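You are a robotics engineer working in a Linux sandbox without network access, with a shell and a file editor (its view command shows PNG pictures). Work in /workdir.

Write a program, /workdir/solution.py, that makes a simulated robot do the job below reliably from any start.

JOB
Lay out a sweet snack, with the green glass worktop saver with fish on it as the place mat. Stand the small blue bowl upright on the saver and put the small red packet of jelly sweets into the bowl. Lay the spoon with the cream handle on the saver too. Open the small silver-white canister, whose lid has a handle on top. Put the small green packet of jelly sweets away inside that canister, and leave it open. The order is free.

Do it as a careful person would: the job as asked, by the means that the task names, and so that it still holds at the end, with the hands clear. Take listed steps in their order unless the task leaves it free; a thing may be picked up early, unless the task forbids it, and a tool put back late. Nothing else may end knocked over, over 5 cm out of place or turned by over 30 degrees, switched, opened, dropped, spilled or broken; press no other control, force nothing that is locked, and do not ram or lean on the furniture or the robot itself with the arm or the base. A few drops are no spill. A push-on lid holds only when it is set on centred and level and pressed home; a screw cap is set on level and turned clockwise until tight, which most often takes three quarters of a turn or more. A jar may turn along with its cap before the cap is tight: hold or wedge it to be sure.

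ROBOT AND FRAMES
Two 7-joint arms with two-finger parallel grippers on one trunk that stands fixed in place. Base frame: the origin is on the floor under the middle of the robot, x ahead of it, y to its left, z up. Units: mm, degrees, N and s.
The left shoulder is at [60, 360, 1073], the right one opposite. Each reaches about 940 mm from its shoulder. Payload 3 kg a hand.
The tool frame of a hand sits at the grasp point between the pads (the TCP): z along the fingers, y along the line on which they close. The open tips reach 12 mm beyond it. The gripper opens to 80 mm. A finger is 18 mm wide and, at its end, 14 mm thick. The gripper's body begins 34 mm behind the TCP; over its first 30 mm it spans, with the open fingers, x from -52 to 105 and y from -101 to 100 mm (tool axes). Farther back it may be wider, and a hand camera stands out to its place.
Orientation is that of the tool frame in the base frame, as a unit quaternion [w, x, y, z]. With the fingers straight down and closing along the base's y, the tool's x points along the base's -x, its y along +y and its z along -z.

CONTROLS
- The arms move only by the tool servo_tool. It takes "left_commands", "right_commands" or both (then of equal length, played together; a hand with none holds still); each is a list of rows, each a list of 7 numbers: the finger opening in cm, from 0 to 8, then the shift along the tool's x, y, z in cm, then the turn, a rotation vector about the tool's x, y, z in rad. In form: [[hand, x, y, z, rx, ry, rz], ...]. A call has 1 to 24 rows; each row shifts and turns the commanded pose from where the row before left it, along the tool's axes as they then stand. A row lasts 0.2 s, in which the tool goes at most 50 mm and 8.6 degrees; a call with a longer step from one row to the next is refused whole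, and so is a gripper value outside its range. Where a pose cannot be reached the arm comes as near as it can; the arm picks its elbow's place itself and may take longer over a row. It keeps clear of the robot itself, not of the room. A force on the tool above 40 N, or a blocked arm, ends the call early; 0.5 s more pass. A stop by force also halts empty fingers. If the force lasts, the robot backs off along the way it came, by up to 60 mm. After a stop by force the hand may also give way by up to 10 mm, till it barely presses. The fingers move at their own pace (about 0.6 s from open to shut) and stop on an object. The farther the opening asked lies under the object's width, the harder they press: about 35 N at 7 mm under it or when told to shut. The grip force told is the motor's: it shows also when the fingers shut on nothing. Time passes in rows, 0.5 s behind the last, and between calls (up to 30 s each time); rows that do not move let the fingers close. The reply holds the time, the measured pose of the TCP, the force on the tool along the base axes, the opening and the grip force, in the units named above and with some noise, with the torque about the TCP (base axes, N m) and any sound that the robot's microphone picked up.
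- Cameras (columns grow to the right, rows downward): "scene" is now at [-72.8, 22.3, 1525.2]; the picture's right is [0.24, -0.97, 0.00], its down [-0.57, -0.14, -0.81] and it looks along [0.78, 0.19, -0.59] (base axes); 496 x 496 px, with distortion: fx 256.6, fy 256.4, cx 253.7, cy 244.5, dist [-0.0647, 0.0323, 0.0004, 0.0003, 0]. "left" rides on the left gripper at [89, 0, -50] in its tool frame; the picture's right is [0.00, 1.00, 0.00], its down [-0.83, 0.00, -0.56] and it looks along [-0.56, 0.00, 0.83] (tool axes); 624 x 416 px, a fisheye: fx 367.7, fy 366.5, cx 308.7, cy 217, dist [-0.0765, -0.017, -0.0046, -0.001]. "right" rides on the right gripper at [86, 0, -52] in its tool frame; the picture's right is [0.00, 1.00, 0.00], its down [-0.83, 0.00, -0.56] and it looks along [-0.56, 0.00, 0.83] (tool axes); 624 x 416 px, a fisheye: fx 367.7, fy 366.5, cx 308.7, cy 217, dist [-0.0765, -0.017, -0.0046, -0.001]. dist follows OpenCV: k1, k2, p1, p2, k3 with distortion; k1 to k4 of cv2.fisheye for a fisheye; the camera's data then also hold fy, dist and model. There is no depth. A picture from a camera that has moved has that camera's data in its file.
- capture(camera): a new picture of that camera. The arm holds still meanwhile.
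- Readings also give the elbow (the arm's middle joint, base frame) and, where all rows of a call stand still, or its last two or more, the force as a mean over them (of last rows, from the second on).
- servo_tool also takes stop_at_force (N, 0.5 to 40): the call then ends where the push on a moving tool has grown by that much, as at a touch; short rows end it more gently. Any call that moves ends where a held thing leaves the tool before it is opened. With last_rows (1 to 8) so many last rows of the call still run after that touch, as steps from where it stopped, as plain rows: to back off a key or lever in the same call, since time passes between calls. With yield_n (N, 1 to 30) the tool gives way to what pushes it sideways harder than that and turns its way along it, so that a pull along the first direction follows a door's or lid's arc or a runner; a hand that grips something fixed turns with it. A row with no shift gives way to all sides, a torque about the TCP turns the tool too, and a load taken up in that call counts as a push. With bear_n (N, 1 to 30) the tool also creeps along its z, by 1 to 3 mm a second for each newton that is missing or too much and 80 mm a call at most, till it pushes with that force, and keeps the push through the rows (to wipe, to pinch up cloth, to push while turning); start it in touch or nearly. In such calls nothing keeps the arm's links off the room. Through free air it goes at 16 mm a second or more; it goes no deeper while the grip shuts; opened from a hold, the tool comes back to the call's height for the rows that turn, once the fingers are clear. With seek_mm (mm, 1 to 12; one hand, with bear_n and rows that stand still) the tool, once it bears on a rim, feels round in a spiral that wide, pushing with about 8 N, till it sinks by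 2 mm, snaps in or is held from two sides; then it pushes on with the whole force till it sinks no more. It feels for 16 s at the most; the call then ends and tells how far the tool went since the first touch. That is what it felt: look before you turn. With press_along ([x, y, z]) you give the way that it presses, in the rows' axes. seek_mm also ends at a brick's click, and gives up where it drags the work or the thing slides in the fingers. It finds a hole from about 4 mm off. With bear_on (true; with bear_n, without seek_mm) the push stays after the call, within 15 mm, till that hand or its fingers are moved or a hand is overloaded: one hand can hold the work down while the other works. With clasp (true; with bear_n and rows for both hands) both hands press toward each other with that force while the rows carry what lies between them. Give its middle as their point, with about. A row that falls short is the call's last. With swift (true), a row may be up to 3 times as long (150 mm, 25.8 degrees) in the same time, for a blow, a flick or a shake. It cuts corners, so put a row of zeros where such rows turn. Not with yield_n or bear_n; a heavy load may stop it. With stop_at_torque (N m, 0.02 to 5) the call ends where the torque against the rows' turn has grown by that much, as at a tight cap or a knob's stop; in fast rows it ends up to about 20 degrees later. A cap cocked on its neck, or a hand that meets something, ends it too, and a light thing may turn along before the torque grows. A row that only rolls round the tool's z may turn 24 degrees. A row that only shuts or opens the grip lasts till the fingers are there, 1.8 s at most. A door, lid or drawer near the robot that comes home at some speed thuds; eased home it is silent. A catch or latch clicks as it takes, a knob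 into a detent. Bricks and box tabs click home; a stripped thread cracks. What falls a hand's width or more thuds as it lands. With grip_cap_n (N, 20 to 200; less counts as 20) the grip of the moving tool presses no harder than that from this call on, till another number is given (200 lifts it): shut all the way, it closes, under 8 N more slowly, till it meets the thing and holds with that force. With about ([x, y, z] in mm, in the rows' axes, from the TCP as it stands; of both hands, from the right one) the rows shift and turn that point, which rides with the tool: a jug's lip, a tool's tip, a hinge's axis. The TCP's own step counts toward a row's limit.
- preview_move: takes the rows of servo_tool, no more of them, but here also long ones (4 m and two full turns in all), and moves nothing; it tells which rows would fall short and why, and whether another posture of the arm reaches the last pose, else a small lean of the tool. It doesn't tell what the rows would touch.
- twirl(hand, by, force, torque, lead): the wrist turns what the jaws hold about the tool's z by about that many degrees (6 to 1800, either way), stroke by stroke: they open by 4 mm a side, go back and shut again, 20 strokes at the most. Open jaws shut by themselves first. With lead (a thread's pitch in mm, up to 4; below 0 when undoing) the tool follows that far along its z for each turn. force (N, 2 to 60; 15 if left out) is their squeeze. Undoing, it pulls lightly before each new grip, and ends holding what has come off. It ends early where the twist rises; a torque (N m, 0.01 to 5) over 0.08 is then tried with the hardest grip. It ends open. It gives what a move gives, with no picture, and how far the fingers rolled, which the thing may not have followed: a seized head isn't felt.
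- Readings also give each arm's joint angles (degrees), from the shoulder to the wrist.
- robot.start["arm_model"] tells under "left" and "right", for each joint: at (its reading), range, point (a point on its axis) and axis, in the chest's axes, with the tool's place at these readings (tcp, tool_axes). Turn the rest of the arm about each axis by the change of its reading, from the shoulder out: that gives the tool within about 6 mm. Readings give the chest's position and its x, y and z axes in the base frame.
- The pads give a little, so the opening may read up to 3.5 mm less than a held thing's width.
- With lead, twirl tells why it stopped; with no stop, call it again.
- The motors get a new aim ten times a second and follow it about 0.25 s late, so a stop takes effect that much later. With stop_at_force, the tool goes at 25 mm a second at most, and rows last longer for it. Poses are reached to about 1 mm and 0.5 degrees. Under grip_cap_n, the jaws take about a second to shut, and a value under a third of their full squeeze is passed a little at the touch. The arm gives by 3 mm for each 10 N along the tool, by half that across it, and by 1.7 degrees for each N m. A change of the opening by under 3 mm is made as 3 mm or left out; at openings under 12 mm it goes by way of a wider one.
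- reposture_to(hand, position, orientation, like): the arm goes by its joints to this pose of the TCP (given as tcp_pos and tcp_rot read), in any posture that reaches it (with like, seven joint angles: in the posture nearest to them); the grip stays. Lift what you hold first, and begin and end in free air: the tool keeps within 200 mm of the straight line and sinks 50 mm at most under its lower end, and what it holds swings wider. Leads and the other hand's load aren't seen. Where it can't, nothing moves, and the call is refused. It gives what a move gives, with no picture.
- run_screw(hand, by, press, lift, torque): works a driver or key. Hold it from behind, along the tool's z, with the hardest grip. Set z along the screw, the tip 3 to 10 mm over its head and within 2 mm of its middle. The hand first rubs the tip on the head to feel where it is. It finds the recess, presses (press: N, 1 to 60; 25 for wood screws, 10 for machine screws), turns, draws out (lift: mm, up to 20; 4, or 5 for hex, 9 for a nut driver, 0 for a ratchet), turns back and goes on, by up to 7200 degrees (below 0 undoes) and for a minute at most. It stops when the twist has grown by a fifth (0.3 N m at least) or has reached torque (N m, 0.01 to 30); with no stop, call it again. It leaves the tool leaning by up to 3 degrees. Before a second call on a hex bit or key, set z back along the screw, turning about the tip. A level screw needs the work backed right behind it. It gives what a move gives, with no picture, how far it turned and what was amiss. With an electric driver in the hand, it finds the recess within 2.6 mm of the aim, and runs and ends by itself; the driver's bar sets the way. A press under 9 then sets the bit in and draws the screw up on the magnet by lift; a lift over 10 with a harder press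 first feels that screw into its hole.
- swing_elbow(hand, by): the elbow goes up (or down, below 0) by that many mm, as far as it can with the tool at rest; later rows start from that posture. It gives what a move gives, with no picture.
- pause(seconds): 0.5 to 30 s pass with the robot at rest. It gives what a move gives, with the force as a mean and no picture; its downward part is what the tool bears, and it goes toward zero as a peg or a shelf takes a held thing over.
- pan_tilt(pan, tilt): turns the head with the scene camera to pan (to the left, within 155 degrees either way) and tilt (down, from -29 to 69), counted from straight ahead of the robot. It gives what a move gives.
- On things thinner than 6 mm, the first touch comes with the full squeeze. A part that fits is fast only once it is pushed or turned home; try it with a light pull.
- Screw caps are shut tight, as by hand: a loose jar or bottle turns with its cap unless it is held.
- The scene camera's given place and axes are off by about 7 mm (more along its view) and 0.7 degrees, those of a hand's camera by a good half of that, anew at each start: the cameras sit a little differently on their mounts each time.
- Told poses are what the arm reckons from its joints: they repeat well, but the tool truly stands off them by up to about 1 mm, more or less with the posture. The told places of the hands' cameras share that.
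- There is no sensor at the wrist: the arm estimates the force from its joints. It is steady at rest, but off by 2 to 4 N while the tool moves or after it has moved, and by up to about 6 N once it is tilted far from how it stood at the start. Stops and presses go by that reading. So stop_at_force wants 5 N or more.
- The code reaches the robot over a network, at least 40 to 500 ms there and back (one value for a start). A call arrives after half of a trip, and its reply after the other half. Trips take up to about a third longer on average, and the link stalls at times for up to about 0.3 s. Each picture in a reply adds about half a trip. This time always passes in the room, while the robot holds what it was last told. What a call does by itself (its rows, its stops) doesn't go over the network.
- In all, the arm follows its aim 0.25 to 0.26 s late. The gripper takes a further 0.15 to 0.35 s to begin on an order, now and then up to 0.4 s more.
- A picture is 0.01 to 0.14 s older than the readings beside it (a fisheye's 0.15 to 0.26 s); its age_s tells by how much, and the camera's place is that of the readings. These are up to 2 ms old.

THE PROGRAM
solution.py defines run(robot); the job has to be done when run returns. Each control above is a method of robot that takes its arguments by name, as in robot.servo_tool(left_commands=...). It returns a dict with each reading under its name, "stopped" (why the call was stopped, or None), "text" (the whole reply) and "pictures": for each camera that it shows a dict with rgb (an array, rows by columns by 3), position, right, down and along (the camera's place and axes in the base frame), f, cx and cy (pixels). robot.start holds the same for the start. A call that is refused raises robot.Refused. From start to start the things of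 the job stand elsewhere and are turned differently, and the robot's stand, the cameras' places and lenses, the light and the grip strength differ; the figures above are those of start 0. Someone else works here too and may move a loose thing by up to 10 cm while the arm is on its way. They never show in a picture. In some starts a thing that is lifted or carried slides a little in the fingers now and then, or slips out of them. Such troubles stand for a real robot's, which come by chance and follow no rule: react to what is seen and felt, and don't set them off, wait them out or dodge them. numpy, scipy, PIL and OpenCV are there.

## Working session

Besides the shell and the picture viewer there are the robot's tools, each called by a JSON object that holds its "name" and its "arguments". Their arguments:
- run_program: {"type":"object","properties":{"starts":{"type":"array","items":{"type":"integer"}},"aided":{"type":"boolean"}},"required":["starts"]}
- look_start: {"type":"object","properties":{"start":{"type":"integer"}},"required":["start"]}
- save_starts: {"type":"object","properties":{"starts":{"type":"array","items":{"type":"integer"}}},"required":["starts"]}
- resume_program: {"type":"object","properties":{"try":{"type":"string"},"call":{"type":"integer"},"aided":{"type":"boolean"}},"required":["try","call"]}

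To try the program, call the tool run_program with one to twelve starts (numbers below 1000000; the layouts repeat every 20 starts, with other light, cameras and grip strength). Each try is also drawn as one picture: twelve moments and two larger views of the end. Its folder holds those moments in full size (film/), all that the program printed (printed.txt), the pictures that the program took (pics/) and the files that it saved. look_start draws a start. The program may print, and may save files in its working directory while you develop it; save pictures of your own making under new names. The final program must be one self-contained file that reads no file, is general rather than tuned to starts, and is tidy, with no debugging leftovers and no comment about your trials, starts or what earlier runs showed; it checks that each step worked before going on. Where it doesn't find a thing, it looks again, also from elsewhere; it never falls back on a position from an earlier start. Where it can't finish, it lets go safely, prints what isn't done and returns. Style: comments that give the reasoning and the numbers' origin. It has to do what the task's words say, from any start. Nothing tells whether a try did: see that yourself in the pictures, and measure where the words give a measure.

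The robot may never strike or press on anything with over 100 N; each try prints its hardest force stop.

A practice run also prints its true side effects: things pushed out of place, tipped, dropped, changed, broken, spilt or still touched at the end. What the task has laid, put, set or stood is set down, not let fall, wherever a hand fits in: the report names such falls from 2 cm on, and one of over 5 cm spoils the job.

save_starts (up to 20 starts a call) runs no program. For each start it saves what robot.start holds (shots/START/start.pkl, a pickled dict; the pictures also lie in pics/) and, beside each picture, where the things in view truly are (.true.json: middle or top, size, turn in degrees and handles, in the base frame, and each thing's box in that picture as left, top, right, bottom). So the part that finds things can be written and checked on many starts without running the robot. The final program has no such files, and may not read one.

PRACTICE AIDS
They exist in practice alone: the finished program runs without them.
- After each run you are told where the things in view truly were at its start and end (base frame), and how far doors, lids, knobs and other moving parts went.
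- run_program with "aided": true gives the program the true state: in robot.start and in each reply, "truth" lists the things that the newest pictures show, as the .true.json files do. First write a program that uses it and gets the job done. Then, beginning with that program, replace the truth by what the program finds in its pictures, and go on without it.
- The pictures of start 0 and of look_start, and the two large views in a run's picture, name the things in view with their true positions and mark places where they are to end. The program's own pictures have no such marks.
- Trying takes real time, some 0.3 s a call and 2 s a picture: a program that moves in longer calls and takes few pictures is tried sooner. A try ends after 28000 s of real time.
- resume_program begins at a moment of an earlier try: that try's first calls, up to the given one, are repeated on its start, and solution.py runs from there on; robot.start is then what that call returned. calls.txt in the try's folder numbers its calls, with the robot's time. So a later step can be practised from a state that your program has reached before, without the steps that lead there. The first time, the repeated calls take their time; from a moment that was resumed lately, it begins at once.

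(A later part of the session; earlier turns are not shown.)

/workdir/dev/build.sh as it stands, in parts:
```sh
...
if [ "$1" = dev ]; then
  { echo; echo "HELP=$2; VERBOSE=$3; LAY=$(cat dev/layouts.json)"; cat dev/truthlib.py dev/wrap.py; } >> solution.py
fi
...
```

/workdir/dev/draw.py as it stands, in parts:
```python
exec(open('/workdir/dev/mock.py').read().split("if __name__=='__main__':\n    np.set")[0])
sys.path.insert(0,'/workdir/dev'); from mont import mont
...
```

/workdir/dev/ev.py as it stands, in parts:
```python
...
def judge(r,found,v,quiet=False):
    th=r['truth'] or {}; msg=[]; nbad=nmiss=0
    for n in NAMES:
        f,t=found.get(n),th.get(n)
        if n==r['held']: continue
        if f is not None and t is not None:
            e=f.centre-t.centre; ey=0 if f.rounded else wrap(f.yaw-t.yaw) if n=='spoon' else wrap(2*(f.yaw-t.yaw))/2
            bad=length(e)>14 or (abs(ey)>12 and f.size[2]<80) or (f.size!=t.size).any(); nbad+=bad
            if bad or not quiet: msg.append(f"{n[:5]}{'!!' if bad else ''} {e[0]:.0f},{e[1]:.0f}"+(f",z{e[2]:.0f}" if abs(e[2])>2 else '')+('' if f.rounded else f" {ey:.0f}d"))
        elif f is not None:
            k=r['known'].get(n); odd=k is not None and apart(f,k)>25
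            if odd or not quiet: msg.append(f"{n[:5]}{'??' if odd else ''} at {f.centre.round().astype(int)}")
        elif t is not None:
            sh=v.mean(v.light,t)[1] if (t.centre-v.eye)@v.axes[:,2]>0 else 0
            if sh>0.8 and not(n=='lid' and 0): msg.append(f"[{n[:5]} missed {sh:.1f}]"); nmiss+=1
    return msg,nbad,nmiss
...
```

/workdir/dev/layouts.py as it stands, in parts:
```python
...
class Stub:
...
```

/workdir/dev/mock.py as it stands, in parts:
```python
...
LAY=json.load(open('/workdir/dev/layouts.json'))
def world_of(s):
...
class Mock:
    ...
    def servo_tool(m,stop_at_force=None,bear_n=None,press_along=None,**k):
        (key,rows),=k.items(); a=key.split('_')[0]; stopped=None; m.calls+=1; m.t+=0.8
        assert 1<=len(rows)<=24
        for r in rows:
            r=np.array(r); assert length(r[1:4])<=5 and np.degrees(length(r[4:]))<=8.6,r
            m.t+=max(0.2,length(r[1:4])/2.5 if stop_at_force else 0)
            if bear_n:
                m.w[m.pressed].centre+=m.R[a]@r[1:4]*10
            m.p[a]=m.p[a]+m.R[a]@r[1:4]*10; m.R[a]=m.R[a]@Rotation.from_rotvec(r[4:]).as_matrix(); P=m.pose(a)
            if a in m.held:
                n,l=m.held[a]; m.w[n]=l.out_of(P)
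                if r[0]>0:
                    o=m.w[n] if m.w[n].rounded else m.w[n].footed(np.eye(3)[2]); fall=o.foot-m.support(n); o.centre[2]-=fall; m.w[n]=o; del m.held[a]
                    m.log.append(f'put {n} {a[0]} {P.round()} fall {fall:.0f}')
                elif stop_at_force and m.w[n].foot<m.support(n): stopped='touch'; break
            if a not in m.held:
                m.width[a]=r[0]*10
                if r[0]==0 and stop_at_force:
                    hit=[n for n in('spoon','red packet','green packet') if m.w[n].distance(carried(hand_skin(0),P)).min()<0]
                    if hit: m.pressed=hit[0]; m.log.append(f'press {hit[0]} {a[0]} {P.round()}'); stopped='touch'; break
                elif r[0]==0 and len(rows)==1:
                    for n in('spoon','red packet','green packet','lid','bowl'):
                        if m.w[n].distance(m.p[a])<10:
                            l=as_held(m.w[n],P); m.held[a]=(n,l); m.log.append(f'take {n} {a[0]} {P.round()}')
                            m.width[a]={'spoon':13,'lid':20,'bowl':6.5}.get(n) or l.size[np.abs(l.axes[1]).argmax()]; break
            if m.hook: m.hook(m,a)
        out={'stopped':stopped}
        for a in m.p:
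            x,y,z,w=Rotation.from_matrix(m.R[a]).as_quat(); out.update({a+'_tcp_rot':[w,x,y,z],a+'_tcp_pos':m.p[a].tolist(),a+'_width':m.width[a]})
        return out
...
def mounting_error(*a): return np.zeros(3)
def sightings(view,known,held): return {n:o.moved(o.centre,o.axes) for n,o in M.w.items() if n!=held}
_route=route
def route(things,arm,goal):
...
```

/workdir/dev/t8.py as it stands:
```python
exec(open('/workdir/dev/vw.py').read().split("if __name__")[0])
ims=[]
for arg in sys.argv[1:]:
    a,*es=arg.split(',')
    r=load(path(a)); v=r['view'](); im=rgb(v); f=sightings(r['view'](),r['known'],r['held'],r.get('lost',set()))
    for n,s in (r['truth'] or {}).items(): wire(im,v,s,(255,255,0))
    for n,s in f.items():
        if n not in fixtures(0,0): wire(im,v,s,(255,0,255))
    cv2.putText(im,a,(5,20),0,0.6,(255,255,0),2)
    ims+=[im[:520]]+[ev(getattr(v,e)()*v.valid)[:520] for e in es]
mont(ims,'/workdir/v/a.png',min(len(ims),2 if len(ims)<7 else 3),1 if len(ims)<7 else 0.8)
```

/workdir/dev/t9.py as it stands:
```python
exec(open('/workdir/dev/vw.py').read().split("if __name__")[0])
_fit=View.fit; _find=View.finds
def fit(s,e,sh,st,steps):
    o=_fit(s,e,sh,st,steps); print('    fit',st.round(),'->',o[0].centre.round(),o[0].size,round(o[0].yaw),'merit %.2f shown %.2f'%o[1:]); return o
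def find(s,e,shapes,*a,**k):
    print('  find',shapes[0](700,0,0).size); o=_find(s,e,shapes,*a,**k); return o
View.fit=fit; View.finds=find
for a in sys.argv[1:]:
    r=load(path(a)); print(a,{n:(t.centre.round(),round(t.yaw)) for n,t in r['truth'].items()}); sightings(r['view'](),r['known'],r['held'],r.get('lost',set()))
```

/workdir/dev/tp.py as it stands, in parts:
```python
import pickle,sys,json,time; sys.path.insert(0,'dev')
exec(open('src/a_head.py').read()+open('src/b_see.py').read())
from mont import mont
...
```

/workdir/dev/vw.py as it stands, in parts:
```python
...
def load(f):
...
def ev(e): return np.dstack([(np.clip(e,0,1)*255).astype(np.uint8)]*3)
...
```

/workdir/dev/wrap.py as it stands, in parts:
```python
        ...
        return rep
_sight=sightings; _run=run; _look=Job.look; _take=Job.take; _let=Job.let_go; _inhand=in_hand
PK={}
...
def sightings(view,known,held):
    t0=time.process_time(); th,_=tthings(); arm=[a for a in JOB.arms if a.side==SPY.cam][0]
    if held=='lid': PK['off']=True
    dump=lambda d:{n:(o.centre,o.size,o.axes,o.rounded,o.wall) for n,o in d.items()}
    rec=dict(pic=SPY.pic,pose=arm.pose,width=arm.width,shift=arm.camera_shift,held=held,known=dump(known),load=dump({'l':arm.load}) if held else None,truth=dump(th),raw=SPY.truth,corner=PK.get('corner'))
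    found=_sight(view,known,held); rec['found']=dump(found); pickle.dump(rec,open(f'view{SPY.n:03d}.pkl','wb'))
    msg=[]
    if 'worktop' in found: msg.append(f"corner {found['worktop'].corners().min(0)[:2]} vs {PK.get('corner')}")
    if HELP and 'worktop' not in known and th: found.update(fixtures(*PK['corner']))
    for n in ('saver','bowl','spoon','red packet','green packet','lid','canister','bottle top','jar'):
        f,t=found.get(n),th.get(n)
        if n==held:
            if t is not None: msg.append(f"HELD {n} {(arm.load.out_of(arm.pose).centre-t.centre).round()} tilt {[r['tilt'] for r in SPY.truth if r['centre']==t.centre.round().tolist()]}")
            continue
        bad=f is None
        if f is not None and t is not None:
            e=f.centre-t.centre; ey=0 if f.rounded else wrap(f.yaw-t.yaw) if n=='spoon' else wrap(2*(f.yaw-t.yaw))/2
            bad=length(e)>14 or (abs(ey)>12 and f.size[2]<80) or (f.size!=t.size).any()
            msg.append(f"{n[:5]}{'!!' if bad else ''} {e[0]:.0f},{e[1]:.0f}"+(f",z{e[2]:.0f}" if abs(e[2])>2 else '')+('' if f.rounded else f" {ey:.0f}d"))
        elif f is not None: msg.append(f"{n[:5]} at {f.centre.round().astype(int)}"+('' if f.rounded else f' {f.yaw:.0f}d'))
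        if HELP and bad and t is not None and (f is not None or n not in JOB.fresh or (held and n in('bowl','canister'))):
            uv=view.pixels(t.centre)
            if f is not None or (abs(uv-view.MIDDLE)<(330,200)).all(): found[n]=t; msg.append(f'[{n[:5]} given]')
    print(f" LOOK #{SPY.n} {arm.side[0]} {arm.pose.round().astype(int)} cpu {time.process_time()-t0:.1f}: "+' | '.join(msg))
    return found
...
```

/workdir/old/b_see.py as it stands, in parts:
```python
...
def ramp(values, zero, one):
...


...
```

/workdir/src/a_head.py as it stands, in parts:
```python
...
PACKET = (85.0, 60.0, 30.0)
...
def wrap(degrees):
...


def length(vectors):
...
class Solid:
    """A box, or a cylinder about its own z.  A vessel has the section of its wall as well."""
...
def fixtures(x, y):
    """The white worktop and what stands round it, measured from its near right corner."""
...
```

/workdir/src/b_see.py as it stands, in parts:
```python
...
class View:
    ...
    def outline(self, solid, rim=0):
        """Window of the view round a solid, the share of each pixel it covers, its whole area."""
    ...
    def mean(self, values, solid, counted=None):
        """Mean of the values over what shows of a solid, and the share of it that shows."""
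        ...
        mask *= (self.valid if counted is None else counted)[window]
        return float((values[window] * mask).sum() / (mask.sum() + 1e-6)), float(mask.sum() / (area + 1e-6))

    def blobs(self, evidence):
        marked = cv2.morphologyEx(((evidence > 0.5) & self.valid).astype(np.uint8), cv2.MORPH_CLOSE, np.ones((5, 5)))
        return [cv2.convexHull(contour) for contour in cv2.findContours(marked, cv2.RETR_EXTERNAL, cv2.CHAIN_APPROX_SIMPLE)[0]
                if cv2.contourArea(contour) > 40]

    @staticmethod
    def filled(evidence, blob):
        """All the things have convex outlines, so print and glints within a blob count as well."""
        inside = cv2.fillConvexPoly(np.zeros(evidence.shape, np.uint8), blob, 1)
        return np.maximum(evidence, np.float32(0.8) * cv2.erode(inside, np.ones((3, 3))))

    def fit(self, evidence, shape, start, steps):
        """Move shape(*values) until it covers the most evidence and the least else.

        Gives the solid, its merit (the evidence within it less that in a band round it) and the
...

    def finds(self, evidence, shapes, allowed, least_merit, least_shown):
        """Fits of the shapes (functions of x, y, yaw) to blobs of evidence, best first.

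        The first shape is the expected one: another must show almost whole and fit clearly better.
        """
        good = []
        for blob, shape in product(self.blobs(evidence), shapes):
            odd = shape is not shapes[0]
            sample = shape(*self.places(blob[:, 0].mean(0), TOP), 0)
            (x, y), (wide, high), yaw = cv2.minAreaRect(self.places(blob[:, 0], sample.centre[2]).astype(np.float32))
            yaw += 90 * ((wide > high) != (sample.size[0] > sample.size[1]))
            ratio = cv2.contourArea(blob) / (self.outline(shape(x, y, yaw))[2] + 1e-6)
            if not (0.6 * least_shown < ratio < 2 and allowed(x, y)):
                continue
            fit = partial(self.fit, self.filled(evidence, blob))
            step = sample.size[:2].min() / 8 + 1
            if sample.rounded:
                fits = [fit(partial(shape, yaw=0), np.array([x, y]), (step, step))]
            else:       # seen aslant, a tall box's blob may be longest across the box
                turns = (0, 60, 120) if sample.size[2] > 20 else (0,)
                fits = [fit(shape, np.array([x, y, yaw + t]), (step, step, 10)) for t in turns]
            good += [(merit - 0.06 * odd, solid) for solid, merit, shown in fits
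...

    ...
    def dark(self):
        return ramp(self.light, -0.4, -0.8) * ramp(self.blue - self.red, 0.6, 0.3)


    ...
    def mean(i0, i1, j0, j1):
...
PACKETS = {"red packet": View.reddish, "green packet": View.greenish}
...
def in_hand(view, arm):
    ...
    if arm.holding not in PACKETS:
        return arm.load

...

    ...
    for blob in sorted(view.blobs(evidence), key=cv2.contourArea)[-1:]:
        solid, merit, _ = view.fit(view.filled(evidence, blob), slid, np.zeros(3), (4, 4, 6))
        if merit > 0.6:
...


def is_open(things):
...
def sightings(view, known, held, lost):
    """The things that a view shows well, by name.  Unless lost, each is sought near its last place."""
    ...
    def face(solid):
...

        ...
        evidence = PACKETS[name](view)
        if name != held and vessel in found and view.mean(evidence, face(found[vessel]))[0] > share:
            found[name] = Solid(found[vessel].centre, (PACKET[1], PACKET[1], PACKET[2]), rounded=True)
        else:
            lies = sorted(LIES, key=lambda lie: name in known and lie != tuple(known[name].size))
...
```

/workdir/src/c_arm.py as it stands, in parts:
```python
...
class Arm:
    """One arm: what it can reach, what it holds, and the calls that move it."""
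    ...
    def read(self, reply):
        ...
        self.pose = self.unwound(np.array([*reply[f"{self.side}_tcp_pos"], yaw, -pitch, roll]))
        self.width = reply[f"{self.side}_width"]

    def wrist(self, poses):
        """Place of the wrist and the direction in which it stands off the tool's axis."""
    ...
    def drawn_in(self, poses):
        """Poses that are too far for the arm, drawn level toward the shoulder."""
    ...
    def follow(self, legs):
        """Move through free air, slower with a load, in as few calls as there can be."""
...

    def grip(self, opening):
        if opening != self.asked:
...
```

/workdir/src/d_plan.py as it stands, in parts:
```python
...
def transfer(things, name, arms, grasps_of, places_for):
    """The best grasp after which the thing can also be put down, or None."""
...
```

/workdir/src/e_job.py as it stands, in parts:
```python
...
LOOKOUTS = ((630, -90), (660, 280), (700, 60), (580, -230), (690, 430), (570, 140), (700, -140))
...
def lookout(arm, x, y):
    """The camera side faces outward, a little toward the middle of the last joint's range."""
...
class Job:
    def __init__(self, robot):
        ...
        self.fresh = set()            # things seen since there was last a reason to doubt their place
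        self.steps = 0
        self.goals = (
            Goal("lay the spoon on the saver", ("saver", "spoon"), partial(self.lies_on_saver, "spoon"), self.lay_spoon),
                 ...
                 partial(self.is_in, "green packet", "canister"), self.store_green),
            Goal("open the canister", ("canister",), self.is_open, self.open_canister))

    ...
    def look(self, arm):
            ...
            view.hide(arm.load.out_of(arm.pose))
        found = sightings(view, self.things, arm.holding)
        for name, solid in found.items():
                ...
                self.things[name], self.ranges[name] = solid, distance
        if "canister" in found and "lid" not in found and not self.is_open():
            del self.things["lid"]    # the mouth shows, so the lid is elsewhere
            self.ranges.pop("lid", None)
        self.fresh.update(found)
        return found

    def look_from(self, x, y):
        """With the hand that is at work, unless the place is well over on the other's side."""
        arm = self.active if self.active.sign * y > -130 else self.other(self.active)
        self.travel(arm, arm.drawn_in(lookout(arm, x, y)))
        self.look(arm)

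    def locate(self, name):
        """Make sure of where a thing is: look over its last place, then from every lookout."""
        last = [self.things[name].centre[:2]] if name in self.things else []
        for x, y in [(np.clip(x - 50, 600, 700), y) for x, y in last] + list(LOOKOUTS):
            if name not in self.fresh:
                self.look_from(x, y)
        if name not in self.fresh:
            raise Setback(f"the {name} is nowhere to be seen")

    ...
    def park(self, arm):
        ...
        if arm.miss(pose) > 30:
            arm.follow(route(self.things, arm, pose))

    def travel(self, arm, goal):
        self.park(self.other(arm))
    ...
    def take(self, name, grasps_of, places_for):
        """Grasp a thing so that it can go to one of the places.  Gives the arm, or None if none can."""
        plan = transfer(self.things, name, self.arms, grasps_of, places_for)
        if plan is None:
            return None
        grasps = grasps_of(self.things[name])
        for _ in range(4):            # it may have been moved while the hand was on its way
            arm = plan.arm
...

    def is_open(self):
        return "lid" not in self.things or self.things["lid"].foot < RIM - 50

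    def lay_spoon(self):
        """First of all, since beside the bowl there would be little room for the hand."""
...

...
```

View /workdir/v/a.png

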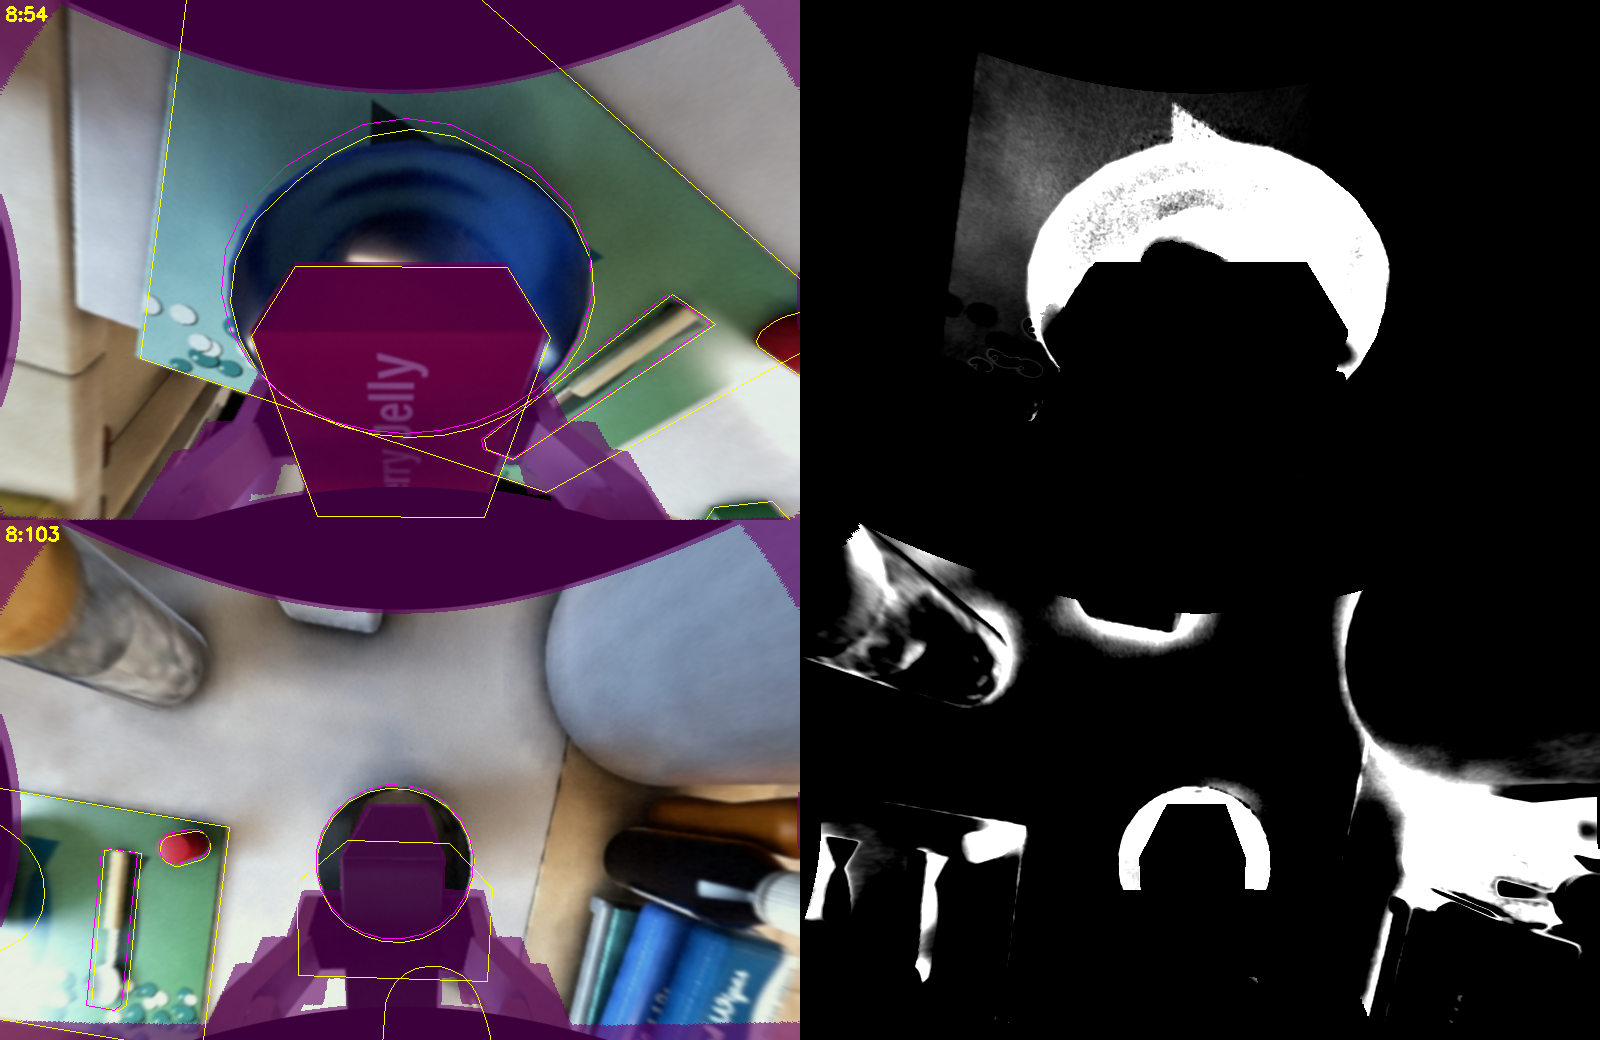

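```bash
cd /workdir; python3 - <<'EOF'
p='src/b_see.py'; s=open(p).read()
a=s.index("    @staticmethod\n    def filled"); b=s.index("    def finds(")
s=s[:a]+'''    def fit(self, evidence, blob, shape, start, steps):
        """Move shape(*values) until it covers the most evidence and the least else.

        Print and glints leave gaps within the blob, which count for nothing.  Gives the solid, its
        merit (the evidence within it less that in a band round it) and the share of it that shows.
        """
        within = cv2.fillConvexPoly(np.zeros(evidence.shape, np.uint8), blob, 1)
        within = cv2.erode(within, np.ones((3, 3))).astype(np.float32)
        counted = self.valid & (~self.covered | (evidence + within > 0.5))
        gain = (np.maximum(2 * evidence, within) - 1) * counted

        def cost(values):
            window, mask, _ = self.outline(shape(*values))
            return -float((gain[window] * mask).sum())

        simplex = np.vstack([start, start + np.diag(steps)])
        options = {"initial_simplex": simplex, "xatol": 0.3, "fatol": 1e9, "maxfev": 160}
        solid = shape(*minimize(cost, start, method="Nelder-Mead", options=options).x)
        window, mask, _ = self.outline(solid, 8)
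        band = (cv2.dilate(mask, np.ones((15, 15))) - cv2.dilate(mask, np.ones((3, 3)))) * self.valid[window]
        inside, shown = self.mean(np.maximum(evidence, 0.8 * within), solid, counted)
        return solid, inside - float((evidence[window] * band).sum() / (band.sum() + 1e-6)), shown

'''+s[b:]
s=s.replace("fit = partial(self.fit, self.filled(evidence, blob))","fit = partial(self.fit, evidence, blob)")
s=s.replace("view.fit(view.filled(evidence, blob), slid,","view.fit(evidence, blob, slid,")
s=s.replace("ramp(self.light, -0.4, -0.8) * ramp(self.blue","ramp(self.light, -0.55, -0.95) * ramp(self.blue")
s=s.replace('''        if name != held and vessel in found and view.mean(evidence, face(found[vessel]))[0] > share:
            found[name] = Solid(found[vessel].centre, (PACKET[1], PACKET[1], PACKET[2]), rounded=True)
''','''        if name != held and vessel in things and np.prod(view.mean(evidence, face(things[vessel]))) > share:
            found[name] = Solid(things[vessel].centre, (PACKET[1], PACKET[1], PACKET[2]), rounded=True)
''')
open(p,'w').write(s)

p='src/c_arm.py'; s=open(p).read()
s=s.replace('''        self.width = reply[f"{self.side}_width"]
''','''        self.width = reply[f"{self.side}_width"]
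        self.joints = reply[f"{self.side}_joint angles"]
''')
s=s.replace('''    def grip(self, opening):''','''    def raise_elbow(self):
        """A slanted pose can leave the upper arm rolled far outward, and the reach is then not as modelled."""
        if abs(self.joints[2]) > 50:
            self.read(self.robot.swing_elbow(hand=self.side, by=300))

    def grip(self, opening):''')
open(p,'w').write(s)

p='src/e_job.py'; s=open(p).read()
s=s.replace('''        self.steps = 0
        self.goals''','''        self.lost = set()             # things that are not where they were last seen
        self.steps = 0
        self.goals''')
s=s.replace("sightings(view, self.things, arm.holding)","sightings(view, self.things, arm.holding, self.lost)")
s=s.replace("not self.is_open():\n            del","not is_open(self.things):\n            del")
s=s.replace('''        self.fresh.update(found)
''','''        self.fresh.update(found)
        self.lost -= self.fresh
''')
s=s.replace('''        self.travel(arm, arm.drawn_in(lookout(arm, x, y)))
''','''        self.travel(arm, arm.drawn_in(lookout(arm, x, y)))
        arm.raise_elbow()
''')
s=s.replace('''        last = [self.things[name].centre[:2]] if name in self.things else []
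        for x, y in [(np.clip(x - 50, 600, 700), y) for x, y in last] + list(LOOKOUTS):
            if name not in self.fresh:
                self.look_from(x, y)
''','''        if name in self.things and name not in self.fresh:
            x, y, _ = self.things[name].centre
            self.look_from(np.clip(x - 50, 600, 700), y)
        for x, y in LOOKOUTS:
            if name not in self.fresh:
                self.lost.add(name)
                self.look_from(x, y)
''')
s=s.replace('''            arm.follow(route(self.things, arm, pose))
''','''            arm.follow(route(self.things, arm, pose))
            arm.raise_elbow()
''')
s=s.replace("grasps = grasps_of(self.things[name])\n        for _","size, grasps = self.things[name].size, grasps_of(self.things[name])\n        for _")
s=s.replace('''            plan = transfer(self.things, name, self.arms, grasps_of, places_for)
            if plan is None or grasps_of(self.things[name]).width != grasps.width:
''','''            plan = (self.things[name].size == size).all() and transfer(self.things, name, self.arms, grasps_of, places_for)
            if not plan:
''')
a=s.index("    def is_open(self):"); b=s.index("    def lay_spoon")
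s=s[:a]+s[b:]
s=s.replace("self.is_open, self.open_canister","partial(is_open, self.things), self.open_canister").replace("not self.is_open()","not is_open(self.things)")
open(p,'w').write(s)

p='dev/wrap.py'; s=open(p).read()
s=s.replace("def sightings(view,known,held):","def sightings(view,known,held,lost):").replace("_sight(view,known,held)","_sight(view,known,held,lost)").replace("held=held,","held=held,lost=set(lost),")
s=s.replace('''_sight=sightings''','''    def swing_elbow(s,**k):
        rep=s.r.swing_elbow(**k); s.n+=1; s.last=rep; a=k['hand']; print(f"   #{s.n} ELBOW {a} q {np.round(rep[a+'_joint angles']).astype(int)} {rep[a+'_elbow']}"); return rep
_sight=sightings''')
s=s.replace("or (f.size!=t.size).any()\n","or (f.size!=t.size).any()\n            if n in PACKETS and f.rounded: bad=length(e[:2])>35\n")
open(p,'w').write(s)
p='dev/ev.py'; s=open(p).read()
s=s.replace("or (f.size!=t.size).any(); nbad+=bad","or (f.size!=t.size).any()\n            if n in PACKETS and f.rounded: bad=length(e[:2])>35\n            nbad+=bad")
open(p,'w').write(s)
p='dev/mock.py'; s=open(p).read()
s=s.replace("def sightings(view,known,held)","def sightings(view,known,held,lost)").replace("a+'_width':m.width[a]}","a+'_width':m.width[a],a+'_joint angles':[0]*7}")
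open(p,'w').write(s)
EOF
cat > dev/mkstarts.py <<'EOF'
exec(open('/workdir/dev/mock.py').read().split("class Abort")[0])
import os; os.makedirs('/workdir/runs/000_starts',exist_ok=True)
dump=lambda d:{n:(o.centre,o.size,o.axes,o.rounded,o.wall) for n,o in d.items()}
for s in range(40):
    d=pickle.load(open(f'/workdir/shots/{s}/start.pkl','rb')); w=world_of(s); c=LAY[str(s%20)]['corner']
    for i,side in enumerate(('left','right')):
        a=Arm(Stub(d),side); th={n:o for n,o in w.items() if n not in fixtures(0,0) and n not in('jar','bottle top')}
        pickle.dump(dict(pic=d['pictures'][side],pose=a.pose,width=a.width,shift=a.camera_shift,held=None,known=dump(fixtures(*c)) if side=='left' else {},load=None,truth=dump(th),corner=c),open(f'/workdir/runs/000_starts/view{s*10+i:03d}.pkl','wb'))
EOF
python3 dev/mkstarts.py; python3 dev/ev.py 8 0 -q | cut -c1-200
```

```text
008:007 z1281 : [lid missed 1.0] | [canis missed 1.0]
008:022 z1279 : [lid missed 1.0] | [canis missed 1.0]
008:037 z1280 : green!! 0,-12 17d
008:061 z1279 : green!! 0,-12 18d
008:070 z998 green packet: [canis missed 0.9]
008:077 z1280 : lid!! 74,-20,z-121 | [canis missed 1.0]
008:093 z1280 : [bowl missed 1.0]
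008:098 z1075 : [bottl missed 0.8]
008:111 z1280 : [bowl missed 1.0]
000:001 z1349 : bowl!! -200,-674 | corner [  20. -217.]
000:011 z1361 : [lid missed 1.0] | [canis missed 1.0]
000:021 z1312 : bowl!! -14,-8 | [canis missed 0.9]
000:030 z1320 : bowl!! -13,-6 | [spoon missed 1.0] | [green missed 1.0]
000:031 z1355 : bowl!! -5,-14 | green!! -2,-7,z15 -2d | [lid missed 1.0] | [canis missed 1.0]
000:040 z1271 : [lid missed 1.0] | [canis missed 1.0]
000:041 z1326 : [saver missed 1.0] | [bowl missed 1.0] | [spoon missed 1.0] | [red p missed 1.0] | [green missed 1.0] | [lid missed 1.0] | [canis missed 1.0]
000:051 z1305 : [saver missed 1.0] | [bowl missed 1.0] | [spoon missed 1.0] | [red p missed 1.0] | [green missed 1.0] | [lid missed 1.0] | [canis missed 1.0]
000:060 z1271 : red p!! -2,-4 17d | [green missed 1.0] | [lid missed 1.0] | [canis missed 1.0]
000:070 z1280 : [spoon missed 1.0] | [lid missed 1.0] | [canis missed 1.0]
000:080 z1268 : [lid missed 0.9] | [canis missed 1.0]
000:090 z1282 : [spoon missed 1.0] | [canis missed 0.9]
000:091 z1297 : [spoon missed 1.0] | green!! -6,3,z15 1d | lid!! -175,-157 | canis!! -175,-157
000:100 z1257 : [spoon missed 1.0] | [green missed 1.0]
000:101 z1364 : [lid missed 1.0] | [canis missed 1.0]
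000:110 z1356 : lid!! -348,90 | canis!! -348,90
000:111 z1278 : [canis missed 0.9]
000:121 z1286 : corner [  18. -217.]
000:130 z1292 : [lid missed 1.0] | [canis missed 1.0]
000:131 z1257 : [bowl missed 1.0] | [lid missed 0.9] | [canis missed 1.0]
000:140 z1258 : [red p missed 1.0] | [green missed 1.0] | [lid missed 1.0] | [canis missed 1.0]
000:141 z1302 : [saver missed 1.0] | [bowl missed 0.8] | [spoon missed 1.0] | [red p missed 1.0] | [green missed 1.0] | [lid missed 1.0] | [canis missed 1.0]
000:150 z1298 : [spoon missed 1.0] | [green missed 1.0]
000:160 z1290 : [spoon missed 1.0]
000:161 z1346 : bowl!! -27,-22 | [spoon missed 1.0] | lid!! -14,-4 | canis!! -14,-4 | corner [-20.  -3.]
000:170 z1341 : [green missed 1.0] | [lid missed 1.0] | [canis missed 1.0]
000:180 z1328 : [spoon missed 1.0]
000:181 z1316 : bowl!! -15,-6 | [spoon missed 1.0] | [lid missed 1.0] | [canis missed 1.0]
000:191 z1301 : [lid missed 0.9] | [canis missed 1.0]
000:210 z1310 : [lid missed 1.0] | [canis missed 1.0]
000:211 z1303 : [spoon missed 1.0] | [lid missed 1.0] | [canis missed 1.0]
000:220 z1325 : [canis missed 0.9]
000:221 z1289 : [canis missed 0.9]
000:230 z1325 : [spoon missed 1.0] | lid!! -380,325 | canis!! -380,325
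000:231 z1275 : bowl!! -14,-5 | [lid missed 0.9] | [canis missed 1.0]
000:240 z1284 : lid!! -234,276 | canis!! -234,276
000:250 z1258 : [spoon missed 1.0] | [green missed 1.0]
000:251 z1274 : [spoon missed 1.0] | [lid missed 1.0] | [canis missed 1.0]
000:270 z1256 : green!! 3,-15 5d | [lid missed 0.9] | [canis missed 1.0]
000:280 z1305 : [spoon missed 1.0] | green!! 1,-1 -14d
000:281 z1306 : [saver missed 1.0] | [bowl missed 1.0] | [spoon missed 1.0] | corner [ -6. -65.]
000:290 z1339 : [spoon missed 1.0] | [green missed 1.0] | [lid missed 0.9] | [canis missed 1.0]
000:291 z1322 : [spoon missed 1.0] | green!! -4,2,z15 1d | lid!! -177,-146 | canis!! -177,-146
000:300 z1356 : [spoon missed 1.0]
000:311 z1352 : [spoon missed 1.0] | [lid missed 1.0] | [canis missed 1.0]
000:320 z1317 : [spoon missed 1.0]
000:321 z1348 : bowl!! -14,-15 | [spoon missed 1.0] | corner [  20. -221.]
000:330 z1348 : [lid missed 0.9] | [canis missed 1.0]
000:331 z1273 : bowl!! -11,-17 | lid!! -350,-90 | canis!! -350,-90
000:340 z1318 : spoon!! 206,-85 -58d | red p!! -4,-19 -46d | [canis missed 0.8]
000:350 z1312 : [green missed 1.0] | [canis missed 0.8]
000:351 z1286 : [spoon missed 1.0] | [canis missed 0.8]
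000:360 z1315 : [lid missed 1.0] | [canis missed 1.0]
000:361 z1293 : corner [-12.  -1.]
000:370 z1354 : green!! -1,-5 -18d | [lid missed 1.0] | [canis missed 1.0]
000:371 z1311 : bowl!! -18,-5
000:380 z1332 : [canis missed 0.9]
000:381 z1268 : bowl!! -12,-11 | [canis missed 0.9]
000:390 z1271 : [spoon missed 1.0] | [green missed 1.0]
views 104 bad 37 missed 124
```

```bash
cd /workdir; python3 dev/t8.py 0:70,cream,wooden 0:91,cream,wooden 0:180,cream,wooden 0:250,cream,greenish; python3 dev/t9.py 0:70 0:180 0:250| grep -A4 -E 'find .(88|21)' | cut -c1-150
```

```text
  find [21. 21.  6.]Traceback (most recent call last):
  File "/workdir/dev/t9.py", line 9, in <module>
    r=load(path(a)); print(a,{n:(t.centre.round(),round(t.yaw)) for n,t in r['truth'].items()}); sightings(r['view'](),r['known'],r['held'],r.get('lost',set()))
                                                                                                 ~~~~~~~~~^^^^^^^^^^^^^^^^^^^^^^^^^^^^^^^^^^^^^^^^^^^^^^^^^^^^^^
  File "<string>", line 550, in sightings
  File "<string>", line 511, in seek
  File "/workdir/dev/t9.py", line 6, in find
    print('  find',shapes[0](700,0,0).size); o=_find(s,e,shapes,*a,**k); return o
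                                               ~~~~~^^^^^^^^^^^^^^^^^^^
  File "<string>", line 390, in finds
TypeError: fit() takes 5 positional arguments but 6 were given
```

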